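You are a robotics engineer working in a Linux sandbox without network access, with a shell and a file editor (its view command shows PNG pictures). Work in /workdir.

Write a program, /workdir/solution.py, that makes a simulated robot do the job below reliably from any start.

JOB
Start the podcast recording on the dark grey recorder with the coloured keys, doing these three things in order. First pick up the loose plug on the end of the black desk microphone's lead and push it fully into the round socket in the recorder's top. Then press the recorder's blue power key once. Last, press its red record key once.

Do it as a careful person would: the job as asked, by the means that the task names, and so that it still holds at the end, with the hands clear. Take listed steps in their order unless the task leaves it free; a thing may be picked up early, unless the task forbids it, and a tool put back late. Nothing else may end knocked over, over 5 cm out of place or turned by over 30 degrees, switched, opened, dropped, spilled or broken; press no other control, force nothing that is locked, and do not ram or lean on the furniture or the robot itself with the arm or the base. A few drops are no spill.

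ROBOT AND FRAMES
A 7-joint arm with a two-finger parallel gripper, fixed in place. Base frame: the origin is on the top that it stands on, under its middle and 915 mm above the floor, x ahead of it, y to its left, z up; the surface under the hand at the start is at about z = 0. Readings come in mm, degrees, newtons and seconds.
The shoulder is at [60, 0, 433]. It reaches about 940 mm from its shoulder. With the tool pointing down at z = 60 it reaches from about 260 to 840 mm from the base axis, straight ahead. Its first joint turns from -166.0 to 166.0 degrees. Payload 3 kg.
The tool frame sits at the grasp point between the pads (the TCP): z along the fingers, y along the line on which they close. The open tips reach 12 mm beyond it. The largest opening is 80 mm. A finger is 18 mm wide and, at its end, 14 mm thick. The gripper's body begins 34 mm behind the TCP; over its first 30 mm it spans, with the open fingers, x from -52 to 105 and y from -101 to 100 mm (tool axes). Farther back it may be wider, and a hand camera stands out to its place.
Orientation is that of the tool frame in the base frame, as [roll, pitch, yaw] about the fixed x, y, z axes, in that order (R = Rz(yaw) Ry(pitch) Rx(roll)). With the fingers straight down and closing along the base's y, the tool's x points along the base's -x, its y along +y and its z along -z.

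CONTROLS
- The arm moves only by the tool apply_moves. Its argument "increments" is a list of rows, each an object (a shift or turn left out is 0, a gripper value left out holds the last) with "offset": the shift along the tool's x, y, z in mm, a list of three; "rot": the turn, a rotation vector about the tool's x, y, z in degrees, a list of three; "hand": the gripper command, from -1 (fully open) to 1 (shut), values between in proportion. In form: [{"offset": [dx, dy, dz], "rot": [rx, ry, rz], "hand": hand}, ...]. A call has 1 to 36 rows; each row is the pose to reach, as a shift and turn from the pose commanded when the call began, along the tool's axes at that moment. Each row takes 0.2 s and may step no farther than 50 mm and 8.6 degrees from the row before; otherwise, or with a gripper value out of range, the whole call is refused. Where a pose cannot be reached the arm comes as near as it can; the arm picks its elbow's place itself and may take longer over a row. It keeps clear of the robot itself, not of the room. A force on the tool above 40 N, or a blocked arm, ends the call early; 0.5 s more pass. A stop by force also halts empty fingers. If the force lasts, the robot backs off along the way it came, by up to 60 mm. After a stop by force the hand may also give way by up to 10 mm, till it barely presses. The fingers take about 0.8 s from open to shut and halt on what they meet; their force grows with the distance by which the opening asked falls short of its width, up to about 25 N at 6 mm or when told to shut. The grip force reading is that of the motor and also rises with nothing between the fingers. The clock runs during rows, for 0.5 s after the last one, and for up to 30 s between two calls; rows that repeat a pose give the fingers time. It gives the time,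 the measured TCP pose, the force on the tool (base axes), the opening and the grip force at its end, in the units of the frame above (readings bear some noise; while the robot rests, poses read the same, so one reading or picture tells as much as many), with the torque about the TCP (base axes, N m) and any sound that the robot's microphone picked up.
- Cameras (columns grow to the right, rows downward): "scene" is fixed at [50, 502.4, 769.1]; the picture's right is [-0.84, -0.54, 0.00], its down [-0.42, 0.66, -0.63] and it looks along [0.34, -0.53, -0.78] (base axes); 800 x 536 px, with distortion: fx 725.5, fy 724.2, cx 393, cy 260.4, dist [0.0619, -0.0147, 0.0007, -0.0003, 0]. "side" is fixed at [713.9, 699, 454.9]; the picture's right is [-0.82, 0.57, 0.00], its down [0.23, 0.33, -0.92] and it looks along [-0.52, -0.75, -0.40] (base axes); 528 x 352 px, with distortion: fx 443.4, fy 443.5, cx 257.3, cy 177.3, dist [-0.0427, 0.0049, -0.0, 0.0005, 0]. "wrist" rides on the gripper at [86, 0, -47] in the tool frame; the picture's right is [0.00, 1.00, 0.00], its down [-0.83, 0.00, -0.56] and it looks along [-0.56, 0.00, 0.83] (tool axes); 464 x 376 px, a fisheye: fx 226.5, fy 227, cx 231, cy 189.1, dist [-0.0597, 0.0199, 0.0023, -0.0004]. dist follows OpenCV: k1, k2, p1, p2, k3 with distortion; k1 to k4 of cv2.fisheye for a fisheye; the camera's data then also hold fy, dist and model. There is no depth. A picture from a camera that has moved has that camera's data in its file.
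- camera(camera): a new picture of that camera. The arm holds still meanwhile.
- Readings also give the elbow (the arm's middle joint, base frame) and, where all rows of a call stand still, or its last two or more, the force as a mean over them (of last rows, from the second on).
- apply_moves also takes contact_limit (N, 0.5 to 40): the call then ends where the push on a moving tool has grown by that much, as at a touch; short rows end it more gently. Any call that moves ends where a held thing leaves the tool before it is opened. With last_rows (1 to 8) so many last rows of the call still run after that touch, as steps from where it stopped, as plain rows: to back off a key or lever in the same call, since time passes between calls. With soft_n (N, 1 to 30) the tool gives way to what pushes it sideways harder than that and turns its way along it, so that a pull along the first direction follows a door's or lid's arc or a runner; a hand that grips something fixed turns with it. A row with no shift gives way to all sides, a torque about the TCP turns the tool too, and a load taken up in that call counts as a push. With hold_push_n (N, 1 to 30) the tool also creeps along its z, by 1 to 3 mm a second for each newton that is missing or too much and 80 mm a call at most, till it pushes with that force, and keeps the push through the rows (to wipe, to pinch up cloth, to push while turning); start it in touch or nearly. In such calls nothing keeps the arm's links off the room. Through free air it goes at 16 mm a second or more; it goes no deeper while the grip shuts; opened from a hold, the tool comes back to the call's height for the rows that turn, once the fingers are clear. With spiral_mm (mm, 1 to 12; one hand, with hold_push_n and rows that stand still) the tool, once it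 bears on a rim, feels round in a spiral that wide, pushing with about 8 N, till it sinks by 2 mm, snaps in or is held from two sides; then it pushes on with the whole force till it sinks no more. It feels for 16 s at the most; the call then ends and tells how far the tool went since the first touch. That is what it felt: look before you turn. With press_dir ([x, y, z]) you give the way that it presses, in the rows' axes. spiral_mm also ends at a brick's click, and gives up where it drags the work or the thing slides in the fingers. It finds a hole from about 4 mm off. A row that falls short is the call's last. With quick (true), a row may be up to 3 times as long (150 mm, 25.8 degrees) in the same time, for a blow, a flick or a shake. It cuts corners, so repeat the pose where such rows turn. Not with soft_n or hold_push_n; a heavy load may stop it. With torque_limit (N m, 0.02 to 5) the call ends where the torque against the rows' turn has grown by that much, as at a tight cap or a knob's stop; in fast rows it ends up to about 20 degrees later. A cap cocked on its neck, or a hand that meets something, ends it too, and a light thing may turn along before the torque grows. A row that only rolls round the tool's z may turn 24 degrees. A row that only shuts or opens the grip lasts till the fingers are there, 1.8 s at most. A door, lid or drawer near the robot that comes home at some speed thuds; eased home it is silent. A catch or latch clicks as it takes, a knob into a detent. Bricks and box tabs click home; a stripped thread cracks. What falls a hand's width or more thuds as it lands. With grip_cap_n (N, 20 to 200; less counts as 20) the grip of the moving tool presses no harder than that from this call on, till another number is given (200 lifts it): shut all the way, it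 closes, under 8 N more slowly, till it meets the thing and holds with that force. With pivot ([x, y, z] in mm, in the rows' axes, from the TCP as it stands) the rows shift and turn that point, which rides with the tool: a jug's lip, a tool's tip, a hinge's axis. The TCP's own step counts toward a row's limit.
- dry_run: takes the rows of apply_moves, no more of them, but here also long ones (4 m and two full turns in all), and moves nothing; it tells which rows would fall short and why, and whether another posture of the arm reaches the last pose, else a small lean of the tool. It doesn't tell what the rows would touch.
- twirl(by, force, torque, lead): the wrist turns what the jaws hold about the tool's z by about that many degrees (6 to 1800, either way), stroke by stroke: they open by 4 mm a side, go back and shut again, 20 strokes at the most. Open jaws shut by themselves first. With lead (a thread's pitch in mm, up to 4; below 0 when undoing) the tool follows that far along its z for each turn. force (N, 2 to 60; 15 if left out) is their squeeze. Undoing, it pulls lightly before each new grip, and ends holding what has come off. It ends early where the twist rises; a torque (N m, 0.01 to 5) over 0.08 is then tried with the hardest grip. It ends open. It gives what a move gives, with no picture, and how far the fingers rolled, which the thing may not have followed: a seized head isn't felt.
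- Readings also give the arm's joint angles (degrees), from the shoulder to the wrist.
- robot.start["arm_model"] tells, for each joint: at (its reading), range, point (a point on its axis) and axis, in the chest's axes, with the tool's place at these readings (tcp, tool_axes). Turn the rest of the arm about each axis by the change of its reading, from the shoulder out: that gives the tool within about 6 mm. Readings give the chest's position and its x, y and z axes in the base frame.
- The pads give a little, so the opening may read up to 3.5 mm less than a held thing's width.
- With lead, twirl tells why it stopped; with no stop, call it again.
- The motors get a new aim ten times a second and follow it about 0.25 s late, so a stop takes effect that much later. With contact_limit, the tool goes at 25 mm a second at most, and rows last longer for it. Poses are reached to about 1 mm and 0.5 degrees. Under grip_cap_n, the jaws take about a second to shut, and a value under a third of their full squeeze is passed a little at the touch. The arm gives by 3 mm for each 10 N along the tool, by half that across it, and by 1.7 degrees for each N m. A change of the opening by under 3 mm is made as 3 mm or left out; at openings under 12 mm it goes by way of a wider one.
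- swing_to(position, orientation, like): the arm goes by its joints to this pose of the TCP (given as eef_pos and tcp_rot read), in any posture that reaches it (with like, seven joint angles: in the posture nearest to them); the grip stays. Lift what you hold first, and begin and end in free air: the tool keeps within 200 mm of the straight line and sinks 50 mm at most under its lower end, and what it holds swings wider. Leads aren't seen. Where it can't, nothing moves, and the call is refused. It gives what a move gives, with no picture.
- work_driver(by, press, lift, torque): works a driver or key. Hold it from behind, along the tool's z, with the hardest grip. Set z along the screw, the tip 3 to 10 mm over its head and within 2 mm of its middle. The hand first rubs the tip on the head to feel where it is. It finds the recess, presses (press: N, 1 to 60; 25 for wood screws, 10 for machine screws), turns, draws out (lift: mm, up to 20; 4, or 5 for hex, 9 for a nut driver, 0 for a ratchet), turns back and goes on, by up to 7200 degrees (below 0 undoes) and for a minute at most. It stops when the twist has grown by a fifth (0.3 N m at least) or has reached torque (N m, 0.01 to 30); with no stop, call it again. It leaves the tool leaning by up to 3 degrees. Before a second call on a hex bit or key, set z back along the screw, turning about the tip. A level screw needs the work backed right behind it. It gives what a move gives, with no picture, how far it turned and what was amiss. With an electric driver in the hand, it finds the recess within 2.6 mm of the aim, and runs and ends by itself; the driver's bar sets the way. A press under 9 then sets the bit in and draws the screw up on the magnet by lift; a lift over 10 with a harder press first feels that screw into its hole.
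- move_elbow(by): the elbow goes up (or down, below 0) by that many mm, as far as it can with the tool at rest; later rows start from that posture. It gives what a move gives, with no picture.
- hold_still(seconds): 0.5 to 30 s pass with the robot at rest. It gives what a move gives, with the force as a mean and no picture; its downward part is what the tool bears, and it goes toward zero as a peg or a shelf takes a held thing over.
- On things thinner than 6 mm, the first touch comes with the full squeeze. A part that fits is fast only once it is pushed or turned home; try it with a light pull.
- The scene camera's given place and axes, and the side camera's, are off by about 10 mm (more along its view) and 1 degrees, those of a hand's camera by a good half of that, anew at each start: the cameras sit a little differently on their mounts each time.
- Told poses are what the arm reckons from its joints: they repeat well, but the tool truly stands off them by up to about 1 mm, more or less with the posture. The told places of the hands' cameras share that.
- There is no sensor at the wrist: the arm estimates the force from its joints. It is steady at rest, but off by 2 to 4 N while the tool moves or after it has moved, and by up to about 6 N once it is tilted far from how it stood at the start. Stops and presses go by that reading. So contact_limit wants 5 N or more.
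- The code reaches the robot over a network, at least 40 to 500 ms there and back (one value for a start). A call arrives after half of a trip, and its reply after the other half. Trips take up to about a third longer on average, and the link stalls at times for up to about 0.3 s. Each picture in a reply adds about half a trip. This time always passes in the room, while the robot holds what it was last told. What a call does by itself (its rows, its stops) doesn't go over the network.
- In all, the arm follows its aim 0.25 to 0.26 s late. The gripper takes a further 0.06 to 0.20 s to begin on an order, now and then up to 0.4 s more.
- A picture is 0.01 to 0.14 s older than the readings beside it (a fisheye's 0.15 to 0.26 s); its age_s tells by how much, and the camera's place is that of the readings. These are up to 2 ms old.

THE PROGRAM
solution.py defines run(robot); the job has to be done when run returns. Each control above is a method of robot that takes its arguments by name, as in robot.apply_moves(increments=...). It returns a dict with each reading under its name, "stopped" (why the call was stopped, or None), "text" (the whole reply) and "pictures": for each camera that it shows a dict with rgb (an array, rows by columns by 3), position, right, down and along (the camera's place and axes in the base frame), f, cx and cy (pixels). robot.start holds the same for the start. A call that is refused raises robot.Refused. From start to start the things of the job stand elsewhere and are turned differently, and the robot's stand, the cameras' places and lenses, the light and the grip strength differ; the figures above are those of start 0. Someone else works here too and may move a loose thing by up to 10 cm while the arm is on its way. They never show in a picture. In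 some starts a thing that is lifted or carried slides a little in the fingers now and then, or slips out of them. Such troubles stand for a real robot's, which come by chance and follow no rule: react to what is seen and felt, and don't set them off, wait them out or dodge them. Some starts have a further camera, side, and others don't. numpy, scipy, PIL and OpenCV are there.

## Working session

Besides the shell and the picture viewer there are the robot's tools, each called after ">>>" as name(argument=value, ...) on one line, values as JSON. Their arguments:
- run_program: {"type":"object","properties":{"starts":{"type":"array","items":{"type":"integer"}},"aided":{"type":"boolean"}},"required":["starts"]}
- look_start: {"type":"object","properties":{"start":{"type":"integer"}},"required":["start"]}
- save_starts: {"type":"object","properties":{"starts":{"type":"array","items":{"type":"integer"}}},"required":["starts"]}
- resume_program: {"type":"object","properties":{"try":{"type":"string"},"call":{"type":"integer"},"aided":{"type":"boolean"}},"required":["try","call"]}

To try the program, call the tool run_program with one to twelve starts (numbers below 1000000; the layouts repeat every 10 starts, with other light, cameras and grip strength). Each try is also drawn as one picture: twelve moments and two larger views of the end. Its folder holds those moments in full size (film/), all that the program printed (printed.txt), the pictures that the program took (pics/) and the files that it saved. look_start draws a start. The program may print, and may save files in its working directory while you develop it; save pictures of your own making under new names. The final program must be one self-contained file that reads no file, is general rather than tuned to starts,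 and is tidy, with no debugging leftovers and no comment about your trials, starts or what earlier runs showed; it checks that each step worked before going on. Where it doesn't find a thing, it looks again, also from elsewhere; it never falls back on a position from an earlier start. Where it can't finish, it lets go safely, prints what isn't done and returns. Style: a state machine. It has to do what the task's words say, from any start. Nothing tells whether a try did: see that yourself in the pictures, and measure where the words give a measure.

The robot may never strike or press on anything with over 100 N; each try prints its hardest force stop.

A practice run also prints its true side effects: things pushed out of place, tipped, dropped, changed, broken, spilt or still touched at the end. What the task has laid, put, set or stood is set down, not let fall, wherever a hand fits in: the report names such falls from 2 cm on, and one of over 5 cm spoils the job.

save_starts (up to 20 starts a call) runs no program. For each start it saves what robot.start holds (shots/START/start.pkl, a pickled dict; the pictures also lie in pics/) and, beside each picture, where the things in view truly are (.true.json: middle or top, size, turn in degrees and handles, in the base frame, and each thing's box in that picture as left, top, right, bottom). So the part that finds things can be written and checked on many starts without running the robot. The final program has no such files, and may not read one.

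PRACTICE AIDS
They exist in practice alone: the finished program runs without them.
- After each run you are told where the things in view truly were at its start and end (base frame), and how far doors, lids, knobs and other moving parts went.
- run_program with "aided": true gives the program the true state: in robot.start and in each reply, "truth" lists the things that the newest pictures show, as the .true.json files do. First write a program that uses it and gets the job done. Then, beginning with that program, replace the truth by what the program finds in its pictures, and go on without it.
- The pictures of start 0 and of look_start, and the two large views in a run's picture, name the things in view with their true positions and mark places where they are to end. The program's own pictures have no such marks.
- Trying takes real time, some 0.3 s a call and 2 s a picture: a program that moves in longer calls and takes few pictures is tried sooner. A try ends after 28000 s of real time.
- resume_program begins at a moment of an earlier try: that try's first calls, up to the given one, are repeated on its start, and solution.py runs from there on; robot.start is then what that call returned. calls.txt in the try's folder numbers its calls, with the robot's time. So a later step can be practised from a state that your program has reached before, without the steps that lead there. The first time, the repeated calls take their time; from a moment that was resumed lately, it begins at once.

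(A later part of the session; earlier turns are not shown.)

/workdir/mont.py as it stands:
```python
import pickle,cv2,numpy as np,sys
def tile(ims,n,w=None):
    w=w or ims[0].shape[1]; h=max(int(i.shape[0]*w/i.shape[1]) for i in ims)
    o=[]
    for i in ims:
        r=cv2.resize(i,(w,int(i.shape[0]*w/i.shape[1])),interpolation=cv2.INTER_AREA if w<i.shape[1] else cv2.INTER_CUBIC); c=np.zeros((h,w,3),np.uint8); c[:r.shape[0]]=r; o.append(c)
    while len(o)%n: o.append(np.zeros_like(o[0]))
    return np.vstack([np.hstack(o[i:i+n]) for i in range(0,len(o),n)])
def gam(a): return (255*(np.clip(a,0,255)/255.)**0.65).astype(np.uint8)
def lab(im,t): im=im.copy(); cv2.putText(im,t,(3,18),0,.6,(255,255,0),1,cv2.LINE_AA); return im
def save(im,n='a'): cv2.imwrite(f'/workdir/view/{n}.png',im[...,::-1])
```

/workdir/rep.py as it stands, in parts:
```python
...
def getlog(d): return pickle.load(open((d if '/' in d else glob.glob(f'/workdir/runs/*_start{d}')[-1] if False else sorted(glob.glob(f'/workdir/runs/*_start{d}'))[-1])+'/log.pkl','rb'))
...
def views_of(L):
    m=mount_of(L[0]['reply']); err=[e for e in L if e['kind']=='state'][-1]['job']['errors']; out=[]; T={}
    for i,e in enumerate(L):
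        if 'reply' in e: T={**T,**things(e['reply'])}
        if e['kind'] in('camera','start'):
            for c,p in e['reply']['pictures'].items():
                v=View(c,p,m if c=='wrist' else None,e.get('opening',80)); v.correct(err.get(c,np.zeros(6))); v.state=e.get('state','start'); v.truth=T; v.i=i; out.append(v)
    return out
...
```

>>> run_program(starts=[21,22,23,24,25,26,27,28,29], aided=true)

```text
start 21: the program ran to its end; ended at 51 s after 23 calls; force stops 0; side effects: desk mic plug is still touched; desk mic cord is still touched; picture: runs/007_start21/film.png
truly, at the start (base frame, mm): microphone plug middle [254.0, 250.0, 26.0], turned -165.0 degrees; podcast recorder middle [502.0, 106.0, 30.0], turned -135.0 degrees; recorder power key middle [422.0, 52.0, 44.0], slid to -0.0 (shut 0.0, open 2.0); record key middle [449.0, 138.0, 44.0], slid to -0.0 (shut 0.0, open 2.0); foam windscreen middle [315.0, -39.0, 212.0], turned -135.0 degrees; stop key middle [421.0, 110.0, 44.0], slid to -0.0 (shut 0.0, open 2.0); play key middle [392.0, 81.0, 44.0], slid to -0.0 (shut 0.0, open 2.0); radio fader middle [490.0, 182.0, 51.0], slid to 0.0 (shut 0.0, open 70.0); erase key middle [479.0, 108.0, 44.0], slid to -0.0 (shut 0.0, open 2.0); desk fader middle [522.0, 214.0, 51.0], slid to 0.0 (shut 0.0, open 70.0); desk microphone middle [315.0, -39.0, 108.0], turned -135.0 degrees; desk microphone cord middle [315.0, 75.0, 23.0]; disinfectant refill bottle middle [636.0, -141.0, 576.0], turned -135.0 degrees; lid middle [601.0, -205.0, 210.0], turned -135.0 degrees; shop pomade tin middle [516.0, -247.0, 491.0], turned -135.0 degrees; shop pomade tin lid middle [516.0, -247.0, 500.0], turned -135.0 degrees
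truly, at the end (base frame, mm): microphone plug middle [337.0, 211.0, 223.0], turned -164.0 degrees; podcast recorder middle [502.0, 106.0, 30.0], turned -135.0 degrees; recorder power key middle [422.0, 52.0, 44.0], slid to -0.0 (shut 0.0, open 2.0); record key middle [449.0, 138.0, 44.0], slid to -0.0 (shut 0.0, open 2.0); desk microphone cord middle [355.0, 58.0, 129.0]; stop key middle [421.0, 110.0, 44.0], slid to -0.0 (shut 0.0, open 2.0); play key middle [392.0, 81.0, 44.0], slid to -0.0 (shut 0.0, open 2.0); radio fader middle [490.0, 182.0, 51.0], slid to 0.0 (shut 0.0, open 70.0); foam windscreen middle [315.0, -39.0, 212.0], turned -135.0 degrees; erase key middle [479.0, 108.0, 44.0], slid to -0.0 (shut 0.0, open 2.0); desk fader middle [522.0, 214.0, 51.0], slid to 0.0 (shut 0.0, open 70.0); desk microphone middle [315.0, -39.0, 108.0], turned -135.0 degrees; tool cabinet top drawer middle [308.0, 109.0, -150.0], slid to 0.0 (shut 0.0, open 430.0); cutting comb middle [223.0, -152.0, 2.0], turned -45.0 degrees
truly, parts that move: recorder power key slides from 0 (shut) to 2 (open) mm: -0 at the start, -0 to -0 on the way, -0 at the end; record key slides from 0 (shut) to 2 (open) mm: -0 at the start, -0 to -0 on the way, -0 at the end; stop key slides from 0 (shut) to 2 (open) mm: -0 at the start, -0 to -0 on the way, -0 at the end; play key slides from 0 (shut) to 2 (open) mm: -0 at the start, -0 to -0 on the way, -0 at the end; radio fader slides from 0 (shut) to 70 (open) mm: 0 at the start, 0 to 0 on the way, 0 at the end; erase key slides from 0 (shut) to 2 (open) mm: -0 at the start, -0 to -0 on the way, -0 at the end; desk fader slides from 0 (shut) to 70 (open) mm: 0 at the start, 0 to 0 on the way, 0 at the end; tool cabinet top drawer slides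 from 0 (shut) to 430 (open) mm: 0 at the start, 0 to 0 on the way, 0 at the end
blocked a pose is out of reach
Not done: plug in the microphone, press the power key, press the record key.

start 22: the program ran to its end; ended at 114 s after 55 calls; force stops 1, the hardest at 58 N; side effects: recorder is still touched; picture: runs/007_start22/film.png
truly, at the start (base frame, mm): microphone plug middle [252.0, 213.0, 25.0], turned 45.0 degrees; podcast recorder middle [467.0, 142.0, 30.0], turned -135.0 degrees; recorder power key middle [387.0, 87.0, 44.0], slid to -0.0 (shut 0.0, open 2.0); record key middle [414.0, 173.0, 44.0], slid to -0.0 (shut 0.0, open 2.0); foam windscreen middle [279.0, -3.0, 212.0], turned -135.0 degrees; lid middle [566.0, -170.0, 210.0], turned -135.0 degrees; bench disinfectant jar lid middle [467.0, -254.0, 256.0], turned -135.0 degrees; desk microphone middle [279.0, -3.0, 108.0], turned -135.0 degrees; desk microphone cord middle [350.0, 87.0, 45.0]; water bottle middle [566.0, -170.0, 107.0], turned -135.0 degrees; bench disinfectant jar middle [467.0, -254.0, 118.0], turned -135.0 degrees; play key middle [357.0, 117.0, 44.0], slid to -0.0 (shut 0.0, open 2.0); stop key middle [385.0, 145.0, 44.0], slid to -0.0 (shut 0.0, open 2.0); erase key middle [443.0, 144.0, 44.0], slid to -0.0 (shut 0.0, open 2.0); glass middle [329.0, -201.0, 46.0], turned -135.0 degrees; styling gel jar pump middle [363.0, -356.0, 162.0], slid to -0.0 (shut 0.0, open 14.0)
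truly, at the end (base frame, mm): microphone plug middle [252.0, 227.0, 9.0], turned 135.0 degrees; podcast recorder middle [467.0, 142.0, 30.0], turned -135.0 degrees; recorder power key middle [387.0, 87.0, 44.0], slid to -0.0 (shut 0.0, open 2.0); record key middle [414.0, 173.0, 44.0], slid to -0.0 (shut 0.0, open 2.0); radio fader middle [455.0, 217.0, 51.0], slid to 0.0 (shut 0.0, open 70.0); stop key middle [385.0, 145.0, 44.0], slid to -0.0 (shut 0.0, open 2.0); erase key middle [443.0, 144.0, 44.0], slid to -0.0 (shut 0.0, open 2.0); desk fader middle [486.0, 249.0, 51.0], slid to 0.0 (shut 0.0, open 70.0); play key middle [357.0, 117.0, 44.0], slid to -0.0 (shut 0.0, open 2.0); desk microphone cord middle [328.0, 81.0, 37.0]; desk microphone middle [279.0, -3.0, 108.0], turned -135.0 degrees; foam windscreen middle [279.0, -3.0, 212.0], turned -135.0 degrees; podcast recorder cord middle [643.0, -31.0, 20.0]; cutting comb middle [187.0, -117.0, 2.0], turned -45.0 degrees; tool cabinet second drawer middle [269.0, 148.0, -342.0], slid to 0.0 (shut 0.0, open 430.0); glass middle [329.0, -201.0, 46.0], turned -135.0 degrees
truly, parts that move: recorder power key slides from 0 (shut) to 2 (open) mm: -0 at the start, -0 to -0 on the way, -0 at the end; record key slides from 0 (shut) to 2 (open) mm: -0 at the start, -0 to -0 on the way, -0 at the end; play key slides from 0 (shut) to 2 (open) mm: -0 at the start, -0 to -0 on the way, -0 at the end; stop key slides from 0 (shut) to 2 (open) mm: -0 at the start, -0 to -0 on the way, -0 at the end; erase key slides from 0 (shut) to 2 (open) mm: -0 at the start, -0 to -0 on the way, -0 at the end; styling gel jar pump slides from 0 (shut) to 14 (open) mm: -0 at the start, -0 to -0 on the way, -0 at the end; radio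 fader slides from 0 (shut) to 70 (open) mm: 0 at the start, 0 to 0 on the way, 0 at the end; desk fader slides from 0 (shut) to 70 (open) mm: 0 at the start, 0 to 0 on the way, 0 at the end
blocked stopped in row 9: the force on the tool passed its limit at 58 N (the readings are from after the stop); the commanded pose is now the measured one
Not done: plug in the microphone, press the power key, press the record key.

start 23: the program ran to its end; ended at 102 s after 51 calls; force stops 2, the hardest at 40 N; side effects: none; picture: runs/007_start23/film.png
truly, at the start (base frame, mm): microphone plug middle [56.0, 642.0, 27.0], turned 174.0 degrees; podcast recorder middle [280.0, 530.0, 30.0], turned -90.0 degrees; recorder power key middle [262.0, 435.0, 44.0], slid to -0.0 (shut 0.0, open 2.0); record key middle [220.0, 515.0, 44.0], slid to -0.0 (shut 0.0, open 2.0); foam windscreen middle [250.0, 295.0, 212.0], turned -90.0 degrees; desk microphone cord middle [207.0, 476.0, 46.0]; play key middle [220.0, 435.0, 44.0], slid to -0.0 (shut 0.0, open 2.0); stop key middle [220.0, 475.0, 44.0], slid to -0.0 (shut 0.0, open 2.0); desk microphone middle [250.0, 295.0, 108.0], turned -90.0 degrees; radio fader middle [218.0, 575.0, 51.0], slid to 0.0 (shut 0.0, open 70.0)
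truly, at the end (base frame, mm): microphone plug middle [335.0, 621.0, 70.0], turned 160.0 degrees; podcast recorder middle [280.0, 530.0, 30.0], turned -90.0 degrees; recorder power key middle [262.0, 435.0, 44.0], slid to -0.0 (shut 0.0, open 2.0); record key middle [220.0, 515.0, 44.0], slid to -0.0 (shut 0.0, open 2.0); erase key middle [262.0, 515.0, 44.0], slid to -0.0 (shut 0.0, open 2.0); radio fader middle [218.0, 575.0, 51.0], slid to 0.0 (shut 0.0, open 70.0); stop key middle [220.0, 475.0, 44.0], slid to -0.0 (shut 0.0, open 2.0); play key middle [220.0, 435.0, 44.0], slid to -0.0 (shut 0.0, open 2.0); desk fader middle [218.0, 620.0, 51.0], slid to 0.0 (shut 0.0, open 70.0); desk microphone cord middle [382.0, 455.0, 81.0]; foam windscreen middle [250.0, 295.0, 212.0], turned -90.0 degrees; desk microphone middle [250.0, 295.0, 108.0], turned -90.0 degrees; podcast recorder cord middle [527.0, 533.0, 20.0]; lid middle [570.0, 380.0, 210.0], turned -90.0 degrees; water bottle middle [570.0, 380.0, 107.0], turned -90.0 degrees; podcast recorder plug middle [638.0, 550.0, 130.0], turned -90.0 degrees
truly, parts that move: recorder power key slides from 0 (shut) to 2 (open) mm: -0 at the start, -0 to -0 on the way, -0 at the end; record key slides from 0 (shut) to 2 (open) mm: -0 at the start, -0 to 0.8 on the way, -0 at the end; play key slides from 0 (shut) to 2 (open) mm: -0 at the start, -0 to -0 on the way, -0 at the end; stop key slides from 0 (shut) to 2 (open) mm: -0 at the start, -0 to -0 on the way, -0 at the end; radio fader slides from 0 (shut) to 70 (open) mm: 0 at the start, 0 to 0 on the way, 0 at the end; erase key slides from 0 (shut) to 2 (open) mm: -0 at the start, -0 to -0 on the way, -0 at the end; desk fader slides from 0 (shut) to 70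 (open) mm: 0 at the start, 0 to 0 on the way, 0 at the end; tool cabinet top drawer slides from 0 (shut) to 430 (open) mm: 0 at the start, 0 to 0 on the way, 0 at the end
Done.

start 24: the program ran to its end; ended at 109 s after 49 calls; force stops 0; side effects: none; picture: runs/007_start24/film.png
truly, at the start (base frame, mm): microphone plug middle [288.0, 227.0, 25.0], turned 50.0 degrees; podcast recorder middle [502.0, 106.0, 30.0], turned -135.0 degrees; recorder power key middle [422.0, 52.0, 44.0], slid to -0.0 (shut 0.0, open 2.0); record key middle [449.0, 138.0, 44.0], slid to -0.0 (shut 0.0, open 2.0); radio fader middle [490.0, 182.0, 51.0], slid to 0.0 (shut 0.0, open 70.0); erase key middle [479.0, 108.0, 44.0], slid to -0.0 (shut 0.0, open 2.0); desk fader middle [522.0, 214.0, 51.0], slid to 0.0 (shut 0.0, open 70.0); foam windscreen middle [315.0, -39.0, 212.0], turned -135.0 degrees; stop key middle [421.0, 110.0, 44.0], slid to -0.0 (shut 0.0, open 2.0); play key middle [392.0, 81.0, 44.0], slid to -0.0 (shut 0.0, open 2.0); desk microphone cord middle [371.0, 76.0, 44.0]; lid middle [601.0, -205.0, 210.0], turned -135.0 degrees; mirror light switch middle [860.0, -40.0, 285.0], turned to 8.0 degrees (shut -8.0, open 8.0); desk microphone middle [315.0, -39.0, 108.0], turned -135.0 degrees; disinfectant refill bottle middle [636.0, -141.0, 576.0], turned -135.0 degrees; podcast recorder cord middle [679.0, -67.0, 20.0]
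truly, at the end (base frame, mm): microphone plug middle [605.0, 132.0, 71.0], turned -78.0 degrees; podcast recorder middle [502.0, 106.0, 30.0], turned -135.0 degrees; recorder power key middle [422.0, 52.0, 44.0], slid to -0.0 (shut 0.0, open 2.0); record key middle [449.0, 138.0, 44.0], slid to -0.0 (shut 0.0, open 2.0); erase key middle [479.0, 108.0, 44.0], slid to -0.0 (shut 0.0, open 2.0); radio fader middle [490.0, 182.0, 51.0], slid to 0.0 (shut 0.0, open 70.0); desk microphone cord middle [470.0, 39.0, 57.0]; stop key middle [421.0, 110.0, 44.0], slid to -0.0 (shut 0.0, open 2.0); play key middle [392.0, 81.0, 44.0], slid to -0.0 (shut 0.0, open 2.0); desk fader middle [522.0, 214.0, 51.0], slid to 0.0 (shut 0.0, open 70.0); foam windscreen middle [315.0, -38.0, 212.0], turned -133.0 degrees; desk microphone middle [315.0, -38.0, 108.0], turned -133.0 degrees; podcast recorder cord middle [679.0, -67.0, 20.0]; lid middle [601.0, -205.0, 210.0], turned -135.0 degrees; water bottle middle [601.0, -205.0, 107.0], turned -135.0 degrees; podcast recorder plug middle [769.0, -133.0, 130.0], turned -135.0 degrees
truly, parts that move: recorder power key slides from 0 (shut) to 2 (open) mm: -0 at the start, -0 to -0 on the way, -0 at the end; record key slides from 0 (shut) to 2 (open) mm: -0 at the start, -0 to -0 on the way, -0 at the end; radio fader slides from 0 (shut) to 70 (open) mm: 0 at the start, 0 to 0 on the way, 0 at the end; erase key slides from 0 (shut) to 2 (open) mm: -0 at the start, -0 to -0 on the way, -0 at the end; desk fader slides from 0 (shut) to 70 (open) mm: 0 at the start, 0 to 0 on the way, 0 at the end; stop key slides from 0 (shut) to 2 (open) mm: -0 at the start, -0 to -0 on the way, -0 at the end; play key slides from 0 (shut) to 2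 (open) mm: -0 at the start, -0 to -0 on the way, -0 at the end; mirror light switch turns from -8 (shut) to 8 (open) degrees: 8 at the start, 8 to 8 on the way, 8 at the end
Done.

start 25: the program ran to its end; ended at 76 s after 35 calls; force stops 0; side effects: none; picture: runs/007_start25/film.png
truly, at the start (base frame, mm): microphone plug middle [297.0, 409.0, 25.0], turned 39.0 degrees; podcast recorder middle [643.0, 248.0, 30.0], turned -135.0 degrees; recorder power key middle [564.0, 193.0, 44.0], slid to -0.0 (shut 0.0, open 2.0); record key middle [590.0, 279.0, 44.0], slid to -0.0 (shut 0.0, open 2.0); green spray bottle trigger middle [284.0, -109.0, 190.0], turned to -0.0 degrees (shut 0.0, open 20.0); foam windscreen middle [456.0, 103.0, 212.0], turned -135.0 degrees; neck brush middle [371.0, -124.0, 65.0], turned -135.0 degrees; bench disinfectant jar lid middle [643.0, -148.0, 256.0], turned -135.0 degrees; styling gel jar pump middle [540.0, -250.0, 162.0], slid to -0.0 (shut 0.0, open 14.0); desk microphone middle [456.0, 103.0, 108.0], turned -135.0 degrees; shop pomade tin middle [658.0, -106.0, 491.0], turned -135.0 degrees; mixing cup middle [460.0, -304.0, 505.0], turned -135.0 degrees; shop pomade tin lid middle [658.0, -106.0, 500.0], turned -135.0 degrees; green spray bottle middle [255.0, -95.0, 117.0], turned 155.0 degrees; glass middle [506.0, -95.0, 46.0], turned -135.0 degrees; cutting comb middle [364.0, -11.0, 2.0], turned -45.0 degrees
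truly, at the end (base frame, mm): microphone plug middle [747.0, 273.0, 70.0], turned -28.0 degrees; podcast recorder middle [644.0, 248.0, 30.0], turned -135.0 degrees; recorder power key middle [564.0, 193.0, 44.0], slid to -0.0 (shut 0.0, open 2.0); record key middle [590.0, 279.0, 44.0], slid to -0.0 (shut 0.0, open 2.0); desk fader middle [663.0, 355.0, 51.0], slid to 0.0 (shut 0.0, open 70.0); radio fader middle [631.0, 323.0, 51.0], slid to 0.0 (shut 0.0, open 70.0); erase key middle [620.0, 250.0, 44.0], slid to -0.0 (shut 0.0, open 2.0); desk microphone cord middle [591.0, 189.0, 60.0]; stop key middle [562.0, 251.0, 44.0], slid to -0.0 (shut 0.0, open 2.0); podcast recorder cord middle [820.0, 75.0, 20.0]; play key middle [534.0, 223.0, 44.0], slid to -0.0 (shut 0.0, open 2.0); podcast recorder plug middle [911.0, 9.0, 130.0], turned -135.0 degrees; lid middle [742.0, -63.0, 210.0], turned -135.0 degrees; water bottle middle [742.0, -63.0, 107.0], turned -135.0 degrees; foam windscreen middle [456.0, 103.0, 212.0], turned -135.0 degrees; desk microphone middle [456.0, 103.0, 108.0], turned -135.0 degrees
truly, parts that move: recorder power key slides from 0 (shut) to 2 (open) mm: -0 at the start, -0 to -0 on the way, -0 at the end; record key slides from 0 (shut) to 2 (open) mm: -0 at the start, -0 to -0 on the way, -0 at the end; green spray bottle trigger turns from 0 (shut) to 20 (open) degrees: -0 at the start, -0 to -0 on the way, -0 at the end; styling gel jar pump slides from 0 (shut) to 14 (open) mm: -0 at the start, -0 to -0 on the way, -0 at the end; radio fader slides from 0 (shut) to 70 (open) mm: 0 at the start, 0 to 0 on the way, 0 at the end; desk fader slides from 0 (shut) to 70 (open) mm: 0 at the start, 0 to 0 on the way, 0 at the end; stop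 key slides from 0 (shut) to 2 (open) mm: -0 at the start, -0 to -0 on the way, -0 at the end; erase key slides from 0 (shut) to 2 (open) mm: -0 at the start, -0 to -0 on the way, -0 at the end
blocked a pose is out of reach
Not done: plug in the microphone, press the power key, press the record key.

start 26: the program ran to its end; ended at 97 s after 51 calls; force stops 0; side effects: none; picture: runs/007_start26/film.png
truly, at the start (base frame, mm): microphone plug middle [336.0, 211.0, 25.0], turned 69.0 degrees; podcast recorder middle [431.0, 35.0, 30.0], turned -135.0 degrees; recorder power key middle [351.0, -19.0, 44.0], slid to -0.0 (shut 0.0, open 2.0); record key middle [378.0, 67.0, 44.0], slid to -0.0 (shut 0.0, open 2.0); desk fader middle [451.0, 143.0, 51.0], slid to 0.0 (shut 0.0, open 70.0); radio fader middle [419.0, 111.0, 51.0], slid to 0.0 (shut 0.0, open 70.0); erase key middle [408.0, 38.0, 44.0], slid to -0.0 (shut 0.0, open 2.0); stop key middle [350.0, 39.0, 44.0], slid to -0.0 (shut 0.0, open 2.0); desk microphone cord middle [341.0, 17.0, 52.0]; play key middle [322.0, 11.0, 44.0], slid to -0.0 (shut 0.0, open 2.0); foam windscreen middle [244.0, -110.0, 212.0], turned -135.0 degrees; mirror light switch middle [789.0, -110.0, 285.0], turned to 8.0 degrees (shut -8.0, open 8.0); desk microphone middle [244.0, -110.0, 108.0], turned -135.0 degrees; lid middle [530.0, -276.0, 210.0], turned -135.0 degrees; podcast recorder cord middle [608.0, -137.0, 20.0]; podcast recorder plug middle [699.0, -204.0, 130.0], turned -135.0 degrees
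truly, at the end (base frame, mm): microphone plug middle [534.0, 62.0, 71.0], turned 6.0 degrees; podcast recorder middle [431.0, 35.0, 30.0], turned -135.0 degrees; recorder power key middle [351.0, -19.0, 44.0], slid to -0.0 (shut 0.0, open 2.0); record key middle [378.0, 67.0, 44.0], slid to -0.0 (shut 0.0, open 2.0); erase key middle [408.0, 38.0, 44.0], slid to -0.0 (shut 0.0, open 2.0); desk microphone cord middle [392.0, -30.0, 60.0]; radio fader middle [419.0, 111.0, 51.0], slid to 0.0 (shut 0.0, open 70.0); stop key middle [350.0, 39.0, 44.0], slid to -0.0 (shut 0.0, open 2.0); play key middle [322.0, 11.0, 44.0], slid to -0.0 (shut 0.0, open 2.0); desk fader middle [451.0, 143.0, 51.0], slid to 0.0 (shut 0.0, open 70.0); foam windscreen middle [244.0, -110.0, 212.0], turned -135.0 degrees; desk microphone middle [244.0, -110.0, 108.0], turned -135.0 degrees; podcast recorder cord middle [608.0, -137.0, 20.0]; lid middle [530.0, -276.0, 210.0], turned -135.0 degrees; water bottle middle [530.0, -276.0, 107.0], turned -135.0 degrees; podcast recorder plug middle [699.0, -204.0, 130.0], turned -135.0 degrees
truly, parts that move: recorder power key slides from 0 (shut) to 2 (open) mm: -0 at the start, -0 to -0 on the way, -0 at the end; record key slides from 0 (shut) to 2 (open) mm: -0 at the start, -0 to -0 on the way, -0 at the end; desk fader slides from 0 (shut) to 70 (open) mm: 0 at the start, 0 to 0 on the way, 0 at the end; radio fader slides from 0 (shut) to 70 (open) mm: 0 at the start, 0 to 0 on the way, 0 at the end; erase key slides from 0 (shut) to 2 (open) mm: -0 at the start, -0 to -0 on the way, -0 at the end; stop key slides from 0 (shut) to 2 (open) mm: -0 at the start, -0 to -0 on the way, -0 at the end; play key slides from 0 (shut) to 2 (open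) mm: -0 at the start, -0 to -0 on the way, -0 at the end; mirror light switch turns from -8 (shut) to 8 (open) degrees: 8 at the start, 8 to 8 on the way, 8 at the end
Done.

start 27: the program ran to its end; ended at 20 s after 10 calls; force stops 0; side effects: none; picture: runs/007_start27/film.png
truly, at the start (base frame, mm): microphone plug middle [240.0, 165.0, 25.0], turned -167.0 degrees; podcast recorder middle [431.0, 35.0, 30.0], turned -135.0 degrees; recorder power key middle [351.0, -19.0, 44.0], slid to -0.0 (shut 0.0, open 2.0); record key middle [378.0, 67.0, 44.0], slid to -0.0 (shut 0.0, open 2.0); desk fader middle [451.0, 143.0, 51.0], slid to 0.0 (shut 0.0, open 70.0); radio fader middle [419.0, 111.0, 51.0], slid to 0.0 (shut 0.0, open 70.0); stop key middle [350.0, 39.0, 44.0], slid to -0.0 (shut 0.0, open 2.0); erase key middle [408.0, 38.0, 44.0], slid to -0.0 (shut 0.0, open 2.0); play key middle [322.0, 11.0, 44.0], slid to -0.0 (shut 0.0, open 2.0)
truly, at the end (base frame, mm): microphone plug middle [240.0, 165.0, 25.0], turned -167.0 degrees; podcast recorder middle [431.0, 35.0, 30.0], turned -135.0 degrees; recorder power key middle [351.0, -19.0, 44.0], slid to -0.0 (shut 0.0, open 2.0); record key middle [378.0, 67.0, 44.0], slid to -0.0 (shut 0.0, open 2.0); erase key middle [408.0, 38.0, 44.0], slid to -0.0 (shut 0.0, open 2.0); stop key middle [350.0, 39.0, 44.0], slid to -0.0 (shut 0.0, open 2.0); radio fader middle [419.0, 111.0, 51.0], slid to 0.0 (shut 0.0, open 70.0); play key middle [322.0, 11.0, 44.0], slid to -0.0 (shut 0.0, open 2.0); desk fader middle [451.0, 143.0, 51.0], slid to 0.0 (shut 0.0, open 70.0); foam windscreen middle [244.0, -110.0, 212.0], turned -135.0 degrees; desk microphone cord middle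 [277.0, -6.0, 23.0]; desk microphone middle [244.0, -110.0, 108.0], turned -135.0 degrees; podcast recorder cord middle [608.0, -137.0, 20.0]; lid middle [530.0, -276.0, 210.0], turned -135.0 degrees; water bottle middle [530.0, -276.0, 107.0], turned -135.0 degrees; tool cabinet top drawer middle [237.0, 38.0, -150.0], slid to 0.0 (shut 0.0, open 430.0)
truly, parts that move: recorder power key slides from 0 (shut) to 2 (open) mm: -0 at the start, -0 to -0 on the way, -0 at the end; record key slides from 0 (shut) to 2 (open) mm: -0 at the start, -0 to -0 on the way, -0 at the end; desk fader slides from 0 (shut) to 70 (open) mm: 0 at the start, 0 to 0 on the way, 0 at the end; radio fader slides from 0 (shut) to 70 (open) mm: 0 at the start, 0 to 0 on the way, 0 at the end; stop key slides from 0 (shut) to 2 (open) mm: -0 at the start, -0 to -0 on the way, -0 at the end; erase key slides from 0 (shut) to 2 (open) mm: -0 at the start, -0 to -0 on the way, -0 at the end; play key slides from 0 (shut) to 2 (open) mm: -0 at the start, -0 to -0 on the way, -0 at the end; tool cabinet top drawer slides from 0 (shut) to 430 (open) mm: 0 at the start, 0 to 0 on the way, 0 at the end
blocked no free way
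Not done: plug in the microphone, press the power key, press the record key.

start 28: the program ran to its end; ended at 80 s after 49 calls; force stops 1, the hardest at 40 N; side effects: none; picture: runs/007_start28/film.png
truly, at the start (base frame, mm): microphone plug middle [64.0, 460.0, 25.0], turned -1.0 degrees; podcast recorder middle [230.0, 330.0, 30.0], turned -90.0 degrees; recorder power key middle [212.0, 235.0, 44.0], slid to -0.0 (shut 0.0, open 2.0); record key middle [170.0, 315.0, 44.0], slid to -0.0 (shut 0.0, open 2.0); desk fader middle [168.0, 420.0, 51.0], slid to 0.0 (shut 0.0, open 70.0); radio fader middle [168.0, 375.0, 51.0], slid to 0.0 (shut 0.0, open 70.0); stop key middle [170.0, 275.0, 44.0], slid to -0.0 (shut 0.0, open 2.0); desk microphone cord middle [182.0, 278.0, 46.0]; erase key middle [212.0, 315.0, 44.0], slid to -0.0 (shut 0.0, open 2.0); play key middle [170.0, 235.0, 44.0], slid to -0.0 (shut 0.0, open 2.0); foam windscreen middle [200.0, 95.0, 212.0], turned -90.0 degrees; desk microphone middle [200.0, 95.0, 108.0], turned -90.0 degrees
truly, at the end (base frame, mm): microphone plug middle [285.0, 421.0, 70.0], turned -36.0 degrees; podcast recorder middle [230.0, 330.0, 30.0], turned -90.0 degrees; recorder power key middle [212.0, 235.0, 44.0], slid to -0.0 (shut 0.0, open 2.0); record key middle [170.0, 315.0, 44.0], slid to -0.0 (shut 0.0, open 2.0); erase key middle [212.0, 315.0, 44.0], slid to -0.0 (shut 0.0, open 2.0); desk microphone cord middle [259.0, 276.0, 57.0]; radio fader middle [168.0, 375.0, 51.0], slid to 0.0 (shut 0.0, open 70.0); stop key middle [170.0, 275.0, 44.0], slid to -0.0 (shut 0.0, open 2.0); play key middle [170.0, 235.0, 44.0], slid to -0.0 (shut 0.0, open 2.0); desk fader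 middle [168.0, 420.0, 51.0], slid to 0.0 (shut 0.0, open 70.0); foam windscreen middle [200.0, 95.0, 212.0], turned -90.0 degrees; desk microphone middle [200.0, 95.0, 108.0], turned -90.0 degrees; podcast recorder cord middle [477.0, 333.0, 20.0]; lid middle [520.0, 180.0, 210.0], turned -90.0 degrees; water bottle middle [520.0, 180.0, 107.0], turned -90.0 degrees; podcast recorder plug middle [588.0, 350.0, 130.0], turned -90.0 degrees
truly, parts that move: recorder power key slides from 0 (shut) to 2 (open) mm: -0 at the start, -0 to -0 on the way, -0 at the end; record key slides from 0 (shut) to 2 (open) mm: -0 at the start, -0 to 1.2 on the way, -0 at the end; desk fader slides from 0 (shut) to 70 (open) mm: 0 at the start, 0 to 0 on the way, 0 at the end; radio fader slides from 0 (shut) to 70 (open) mm: 0 at the start, 0 to 0 on the way, 0 at the end; stop key slides from 0 (shut) to 2 (open) mm: -0 at the start, -0 to -0 on the way, -0 at the end; erase key slides from 0 (shut) to 2 (open) mm: -0 at the start, -0 to -0 on the way, -0 at the end; play key slides from 0 (shut) to 2 (open) mm: -0 at the start, -0 to -0 on the way, -0 at the end; mirror light switch turns from -8 (shut) to 8 (open) degrees: 8 at the start, 8 to 8 on the way, 8 at the end
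Done.

start 29: the program ran to its end; ended at 100 s after 51 calls; force stops 0; side effects: none; picture: runs/007_start29/film.png
truly, at the start (base frame, mm): microphone plug middle [476.0, 99.0, 68.0], turned -166.0 degrees; podcast recorder middle [431.0, 35.0, 30.0], turned -135.0 degrees; recorder power key middle [351.0, -19.0, 44.0], slid to -0.0 (shut 0.0, open 2.0); record key middle [378.0, 67.0, 44.0], slid to -0.0 (shut 0.0, open 2.0); desk fader middle [451.0, 143.0, 51.0], slid to 0.0 (shut 0.0, open 70.0); radio fader middle [419.0, 111.0, 51.0], slid to 0.0 (shut 0.0, open 70.0); erase key middle [408.0, 38.0, 44.0], slid to -0.0 (shut 0.0, open 2.0); stop key middle [350.0, 39.0, 44.0], slid to -0.0 (shut 0.0, open 2.0); play key middle [322.0, 11.0, 44.0], slid to -0.0 (shut 0.0, open 2.0); desk microphone cord middle [406.0, -64.0, 55.0]
truly, at the end (base frame, mm): microphone plug middle [535.0, 61.0, 71.0], turned -133.0 degrees; podcast recorder middle [431.0, 35.0, 30.0], turned -135.0 degrees; recorder power key middle [351.0, -19.0, 44.0], slid to -0.0 (shut 0.0, open 2.0); record key middle [378.0, 67.0, 44.0], slid to -0.0 (shut 0.0, open 2.0); erase key middle [408.0, 38.0, 44.0], slid to -0.0 (shut 0.0, open 2.0); radio fader middle [419.0, 111.0, 51.0], slid to 0.0 (shut 0.0, open 70.0); stop key middle [350.0, 39.0, 44.0], slid to -0.0 (shut 0.0, open 2.0); play key middle [322.0, 11.0, 44.0], slid to -0.0 (shut 0.0, open 2.0); desk fader middle [451.0, 143.0, 51.0], slid to 0.0 (shut 0.0, open 70.0); foam windscreen middle [244.0, -110.0, 212.0], turned -135.0 degrees; desk microphone cord middle [440.0, -89.0, 40.0]; desk microphone middle [244.0, -110.0, 108.0], turned -135.0 degrees; podcast recorder cord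 middle [608.0, -137.0, 20.0]; lid middle [530.0, -276.0, 210.0], turned -135.0 degrees; water bottle middle [530.0, -276.0, 107.0], turned -135.0 degrees; podcast recorder plug middle [699.0, -204.0, 130.0], turned -135.0 degrees
truly, parts that move: recorder power key slides from 0 (shut) to 2 (open) mm: -0 at the start, -0 to -0 on the way, -0 at the end; record key slides from 0 (shut) to 2 (open) mm: -0 at the start, -0 to -0 on the way, -0 at the end; desk fader slides from 0 (shut) to 70 (open) mm: 0 at the start, 0 to 0 on the way, 0 at the end; radio fader slides from 0 (shut) to 70 (open) mm: 0 at the start, 0 to 0 on the way, 0 at the end; erase key slides from 0 (shut) to 2 (open) mm: -0 at the start, -0 to -0 on the way, -0 at the end; stop key slides from 0 (shut) to 2 (open) mm: -0 at the start, -0 to -0 on the way, -0 at the end; play key slides from 0 (shut) to 2 (open) mm: -0 at the start, -0 to -0 on the way, -0 at the end
Done.
```

```bash
cd /workdir
python3 rep.py calls 21 grasp carry; echo; python3 rep.py calls 25 grasp carry aim insert release; echo; python3 rep.py calls 23 | grep -n "stopped" | cut -c1-260; python3 rep.py calls 28 | grep "stopped" | cut -c1-260; echo;  python3 rep.py calls 22 inspect_plug grasp carry let_go | head -14
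```

```text
19 grasp 19 36.2 [256.1, 242.0, 116.7] [176.3, 2.7, -136.8] F [-0.3, -0.1, 0.9] w 34.1   [254.0, 250.0, 26.0] 4
21 grasp 10 39.6 [253.4, 248.9, 33.8] [176.3, 2.5, -137.2] F [-1.5, -1.3, 8.2] w 34.1   [256.0, 252.0, 25.0] 3
22 grasp 3 41.1 [254.5, 248.3, 32.7] [176.7, 2.8, -137.2] F [-2.4, -0.7, 8.8] w 34.1   [257.0, 252.0, 26.0] 4
23 grasp 3 43.0 [255.6, 249.3, 32.6] [176.8, 2.8, -137.2] F [-2.1, -0.8, 8.3] w 18.3   [258.0, 252.0, 25.0] 4
26 carry 7 45.9 [260.4, 223.6, 79.6] [176.7, 2.8, -137.2] F [-0.1, 0.5, -0.5] w 18.3   [263.0, 227.0, 73.0] 4
28 carry 14 50.7 [335.0, 208.9, 230.3] [-179.9, 0.5, -134.8] F [-0.7, -0.5, -1.3] w 18.3   [337.0, 211.0, 223.0] 4

18 grasp 10 31.6 [299.9, 406.8, 116.4] [179.1, 2.5, -57.8] F [1.7, -1.1, 1.4] w 33.7   [297.0, 409.0, 25.0] 3
20 grasp 10 34.6 [297.8, 409.7, 32.5] [179.2, 2.5, -57.7] F [1.4, -1.4, 5.0] w 33.7   [296.0, 410.0, 25.0] 0
21 grasp 3 35.8 [297.1, 409.4, 31.9] [179.2, 2.5, -57.7] F [1.9, -1.0, 6.4] w 33.7   [295.0, 410.0, 25.0] 0
22 grasp 3 37.5 [296.6, 409.7, 32.0] [179.6, 2.2, -57.7] F [0.9, -0.5, 6.4] w 18.1   [296.0, 411.0, 25.0] 0
25 carry 7 39.9 [307.2, 387.1, 79.7] [179.4, 2.0, -57.7] F [0.7, -0.2, -0.7] w 18.1   [306.0, 389.0, 73.0] 0
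27 carry 15 43.8 [550.1, 333.3, 242.4] [179.6, 0.0, -92.3] F [-0.1, -0.3, -1.1] w 18.1   [550.0, 335.0, 235.0] 2
28 carry 16 47.7 [662.4, 213.6, 110.6] [-179.6, 0.2, -127.2] F [0.1, -1.5, 0.1] w 18.1   [664.0, 215.0, 104.0] 2
30 aim 3 49.0 [663.5, 213.4, 109.7] [179.9, 0.2, -127.2] F [0.3, -0.6, 1.2] w 18.1   [664.0, 215.0, 103.0] 2
33 insert 8 51.7 [746.4, 272.3, 113.5] [180.0, -8.8, -126.7] F [0.6, -0.2, 0.5] w 18.1   [746.0, 273.0, 106.0] 11
35 insert 4 53.4 [745.2, 272.1, 99.4] [-180.0, -8.3, -126.7] F [0.5, -0.6, -0.9] w 18.1   [746.0, 273.0, 92.0] 10
36 insert 3 54.7 [746.2, 271.5, 100.1] [180.0, -8.3, -127.2] F [0.0, -0.9, -1.8] w 18.1   [746.0, 272.0, 93.0] 10
37 insert 5 61.6 [748.3, 275.3, 83.0] [179.8, -8.4, -126.9] F [0.2, -2.2, 0.3] w 18.1  stopped in row 5: it sank and bears again, or is held from two sides;  [748.0, 276.0, 77.0] 11
38 insert 8 63.9 [748.0, 274.3, 82.0] [179.8, -2.9, -126.8] F [-6.1, 0.1, 22.7] w 18.1   [748.0, 275.0, 76.0] 9
39 insert 11 66.8 [749.8, 276.2, 81.4] [179.3, -13.1, -127.1] F [-17.9, -9.6, 26.9] w 18.1   [749.0, 276.0, 76.0] 14
40 insert 14 70.3 [747.1, 273.1, 74.9] [179.9, 2.5, -126.8] F [-3.3, 1.2, 21.1] w 18.2 snap  [747.0, 273.0, 70.0] 4
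42 release 3 73.0 [747.4, 272.8, 77.8] [-179.9, 2.7, -126.8] F [0.9, -1.5, 3.8] w 79.6   [747.0, 273.0, 70.0] 2
43 release 13 76.3 [769.4, 303.2, 160.7] [179.7, 1.4, -126.8] F [0.5, -1.3, 0.1] w 79.6   [747.0, 273.0, 70.0] 3

19:37 insert 5 67.7 [334.9, 620.0, 77.2] [-179.4, -9.4, -82.0] F [-0.9, -1.1, 1.3] w 18.0 snap stopped in row 5: it sank and bears again, or is held from two sides;  [335.0, 621.0, 70.0] 3
26:49 press_power 7 86.0 [258.7, 434.8, 59.2] [-179.8, -21.7, -150.0] F [-0.3, 0.7, -0.1] w 0.2 click stopped in row 4: the force on the tool passed its limit at 40 N (the  [335.0, 621.0, 70.0] 3
31:57 press_record 7 96.5 [219.2, 516.1, 57.4] [179.6, -0.1, -150.1] F [-0.2, 0.2, 0.8] w 0.0 click stopped in row 4: the force on the tool passed its limit at 40 N (the  [335.0, 621.0, 70.0] 3
37 insert 5 54.5 [285.3, 420.7, 77.8] [179.8, -0.9, -81.8] F [0.5, -0.6, 2.2] w 18.0 snap stopped in row 5: it sank and bears again, or is held from two sides;  [285.0, 421.0, 70.0] 2
55 press_record 7 77.1 [170.0, 314.6, 56.6] [-179.9, -0.2, -149.9] F [1.5, -0.2, 1.6] w 0.0 click stopped in row 5: the force on the tool passed its limit at 40 N (the  [285.0, 421.0, 70.0] 2

13 inspect_plug 11 23.6 [286.8, 198.0, 209.9] [-179.8, 0.4, -175.0] F [0.0, -0.8, 0.3] w 80.0   [252.0, 213.0, 25.0] 0
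14 inspect_plug 12 26.8 [236.2, 224.8, 135.4] [-179.8, 0.0, 136.6] F [-0.5, -1.2, 1.0] w 80.0   [252.0, 213.0, 25.0] 0
16 inspect_plug 14 30.6 [251.6, 210.6, 150.0] [179.7, 0.1, -133.3] F [-0.8, -0.3, -0.8] w 80.0   [252.0, 213.0, 25.0] 0
17 inspect_plug 16 34.5 [266.9, 197.3, 134.5] [179.9, -0.4, -43.7] F [0.1, -1.4, 1.4] w 80.0   [252.0, 213.0, 25.0] 0
20 grasp 8 37.6 [253.4, 210.9, 116.7] [-179.1, 1.7, -17.3] F [-0.8, -1.4, 0.4] w 33.8   [252.0, 213.0, 25.0] 0
22 grasp 10 40.6 [251.7, 211.8, 31.0] [-179.5, 1.5, -17.1] F [-0.4, 0.3, 1.1] w 33.8   [250.0, 220.0, 9.0] 90
23 grasp 3 42.4 [251.7, 211.7, 31.2] [-179.4, 1.5, -17.1] F [-0.7, -0.3, 1.4] w 0.0   [251.0, 222.0, 10.0] 89
26 let_go 3 44.4 [251.6, 211.8, 31.3] [-179.4, 1.5, -17.0] F [-0.5, 0.0, 0.4] w 49.9   [252.0, 227.0, 9.0] 90
27 let_go 4 45.9 [251.8, 211.8, 91.2] [-179.4, 1.5, -17.0] F [0.3, -0.4, -0.9] w 49.9   [252.0, 227.0, 9.0] 90
35 inspect_plug 12 58.7 [252.6, 229.1, 134.5] [-179.9, 0.0, -138.4] F [-0.1, 0.3, 1.0] w 79.9   [252.0, 227.0, 9.0] 90
37 inspect_plug 17 63.1 [281.8, 228.6, 135.2] [179.9, 0.0, -47.8] F [-0.5, 0.1, 0.9] w 79.9   [252.0, 227.0, 9.0] 90
40 inspect_plug 15 67.7 [306.0, 182.6, 217.7] [-179.8, 0.1, -130.8] F [-1.0, 0.7, -0.9] w 79.9   [252.0, 227.0, 9.0] 90
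41 inspect_plug 17 71.8 [335.8, 126.8, 227.6] [179.9, -0.4, 126.3] F [-0.9, 0.8, -1.7] w 79.9   [252.0, 227.0, 9.0] 90
43 inspect_plug 12 76.5 [347.5, 78.8, 279.8] [-179.9, -0.3, -166.3] F [-0.7, 0.5, -0.2] w 79.9   [252.0, 227.0, 9.0] 90
```

```bash
cd /workdir && cat > t9.py <<'EOF'
from rep import *
ims=[]
for s in ('22',):
    L=getlog(s); V=views_of(L)
    ims+=[lab(gam(v.lens['rgb']),f'{s} {v.i} {v.state}') for v in V if v.state in('inspect_plug','grasp')][:8]
    for e in L:
        if e['kind']=='state' and e['name'] in('inspect_plug','grasp','find_plug'):
            j=e['job']; print(e['name'],e['next'],{k:j.get(k) for k in {'find_plug':['candidates'],'inspect_plug':['plug'],'grasp':['hook']}[e['name']]})
save(tile(ims,4,420))
L=getlog('23'); print(L[48]['reply']['eef_pos'],L[48]['reply']['force'],L[49]['args'],L[49]['reply']['text'][-500:])
L=getlog('28'); print(L[54]['reply']['eef_pos'],L[54]['reply']['force'],L[55]['reply']['text'][-300:])
L=getlog('21'); print(L[28]['args']['increments'][-3:],L[28]['reply']['text'])
L=getlog('25'); print(L[43]['reply']['text'][-400:])
for s in range(20,30):
    L=getlog(str(s))
    for e in L:
        if e['kind']=='apply_moves' and 'contact_limit' in e['args']: print(s,e['state'],e['reply']['eef_pos'][2],e['reply'].get('heard'),[l for l in e['reply']['text'].split('\n') if 'touch' in l or 'stopped' in l][:1])
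EOF
python3 t9.py | sed 's/np.float64//g; s/array//g' | cut -c1-700
```

```text
find_plug inspect_plug {'candidates': [(([251.8, 211. ,   0. ]), ([0., 0., 1.]), (6.62212637038458)), (([495.8,  91. ,  43. ]), ([0., 0., 1.]), (2.7950914815777828)), (([363.8, 143. ,  43. ]), ([0., 0., 1.]), (2.4592172819234075))]}
inspect_plug grasp {'plug': (([251.1, 212.7,   0.9]), ([ 0., -0.,  1.]), (0.9814814814814815))}
grasp let_go {'hook': 32.81925307881666}
find_plug inspect_plug {'candidates': [(([267.8, 243. ,   0. ]), ([0., 0., 1.]), (1.6438850717885154)), (([367.8,  83. ,  43. ]), ([0., 0., 1.]), (1.6386331583772387)), (([223.8, 199. ,   0. ]), ([0., 0., 1.]), (1.5429458107267107))]}
inspect_plug inspect_plug {'plug': (([389.4, 208.1,   3. ]), ([0.2, 0.2, 1. ]), (0.42857142857142855))}
inspect_plug grasp {'plug': (([369.4,  84.7,  42.3]), ([-0.2,  0. ,  1. ]), (0.5370370370370371))}
grasp let_go {'hook': -87.61382945113355}
find_plug inspect_plug {'candidates': [(([267.8, 243. ,   0. ]), ([0., 0., 1.]), (1.818586949791227)), (([367.8,  79. ,  43. ]), ([0., 0., 1.]), (1.6476733837808881)), (([235.8, 215. ,   0. ]), ([0., 0., 1.]), (1.5963254074255624))]}
inspect_plug grasp {'plug': (([384.5, 201.9,   1.7]), ([0.2, 0.3, 1. ]), (0.4807692307692308))}
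grasp exc Blocked('stopped in row 9: the force on the tool passed its limit at 58 N (the readings are from after the stop); the commanded pose is now the measured one') {'hook': -121.661495740073}
[258.9, 433.3, 66.6] [-1.3, 0.5, -0.8] {'increments': [{'offset': [-1.2326829111790678, 0.6227176943092771, 3.9275667859120746], 'rot': [0.07545161149819717, -5.302254998991305e-05, 0.060759351248688157], 'hand': 1.0}, {'offset': [-2.3565026914268037, 0.6178629734639421, 6.70911411306821], 'rot': [0.07545161149819717, -5.302254998991305e-05, 0.060759351248688157], 'hand': 1.0}, {'offset': [-3.4803224716745396, 0.613008252618607, 9.490661440224347], 'rot': [0.07545161149819717, -5.302254998991305e-05, 0.060759351248688157], 'hand': 1.0}, {'offset': [-4.2295356585063635, 0.6097717720550503, 11.345026324995104], 'rot': [0.07545161149819717, -5.302254998991305e-05, 0.060759351248688157], 'hand':
gripper_width: 0.2
finger_force: 0.0
joint angles: [47.6, 41.0, 13.8, 122.7, 2.2, 36.3, 27.6]
elbow: [226.0, 210.9, 619.0]
joints allow a turn about the tool's z of: [130.0, -280.0]
chest position: [0.0, -0.0, 433.1]
chest axes: [[1.0, 0.0, 0.0001], [0.0, 1.0, 0.0001], [-0.0001, -0.0001, 1.0]]
heard: click
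stops so far: 1, the hardest at 40 N
stopped in row 4: the force on the tool passed its limit at 40 N (the readings are from after the stop); the commanded pose is now the measured one
[169.1, 314.0, 63.8] [-0.6, -1.7, 0.2] 0]
chest position: [-0.1, -0.1, 432.9]
chest axes: [[1.0, 0.0, 0.0], [0.0, 1.0, 0.0], [0.0, 0.0, 1.0]]
heard: click
stops so far: 1, the hardest at 40 N
stopped in row 5: the force on the tool passed its limit at 40 N (the readings are from after the stop); the commanded pose is now the measured one
[{'offset': [-82.43370975738709, -91.38894332628999, -165.53876507182534], 'rot': [3.2119560987288303, 2.900056977906778, -3.4512669077363327], 'hand': 1.0}, {'offset': [-90.28537433297444, -109.87638217744941, -165.04667258081335], 'rot': [3.197843500405428, 2.9159539205206593, -4.013849140055759], 'hand': 1.0}, {'offset': [-98.13703890856183, -128.36382102860884, -164.5545800898014], 'rot': [3.1836778325133164, 2.9318057717779773, -4.576431335529547], 'hand': 1.0}] time_s: 50.7
eef_pos: [335.0, 208.9, 230.3]
tcp_rot: [-179.9, 0.5, -134.8]
force: [-0.7, -0.5, -1.3]
ft_torque: [-0.25, -0.07, 0.09]
gripper_width: 18.3
finger_force: 23.1
joint angles: [8.7, 16.3, 33.3, 134.4, 163.3, -32.5, -170.1]
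elbow: [206.0, 67.8, 717.0]
out of reach, approached as far as the arm can: row 10 (row 10: joint 5, 6 at its end (1 is at the shoulder); short by 10.0 mm and 0.0 degrees)
joints allow a turn about the tool's z of: [280.0, -40.0]
chest position: [0.1, -0.2, 433.1]
chest axes: [[1.0, 0.0, 0.0], [0.0, 1.0, 0.0], [0.0, 0.0, 1.0]]
0.7]
tcp_rot: [179.7, 1.4, -126.8]
force: [0.5, -1.3, 0.1]
mean force: [0.2, -1.14, 0.03]
ft_torque: [0.23, 0.03, 0.15]
gripper_width: 79.6
finger_force: 0.0
joint angles: [8.7, 63.6, 23.3, 62.9, -23.8, 56.7, -20.5]
elbow: [368.2, 80.0, 505.9]
joints allow a turn about the tool's z of: [150.0, -200.0]
chest position: [0.0, 0.0, 432.9]
chest axes: [[1.0, 0.0, 0.0], [0.0, 1.0, 0.0], [0.0, 0.0, 1.0]]Traceback (most recent call last):
  File "/workdir/t9.py", line 15, in <module>
    L=getlog(str(s))
  File "/workdir/rep.py", line 9, in getlog
    def getlog(d): return pickle.load(open((d if '/' in d else glob.glob(f'/workdir/runs/*_start{d}')[-1] if False else sorted(glob.glob(f'/workdir/runs/*_start{d}'))[-1])+'/log.pkl','rb'))
                                      ~~~~^^^^^^^^^^^^^^^^^^^^^^^^^^^^^^^^^^^^^^^^^^^^^^^^^^^^^^^^^^^^^^^^^^^^^^^^^^^^^^^^^^^^^^^^^^^^^^^^^^^^^^^^^^^^^^^^^^^^^^^^^^^^^^^^^^^^^^^^^^^^^^^^^^
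FileNotFoundError: [Errno 2] No such file or directory: '/workdir/runs/006_start20/log.pkl'
```

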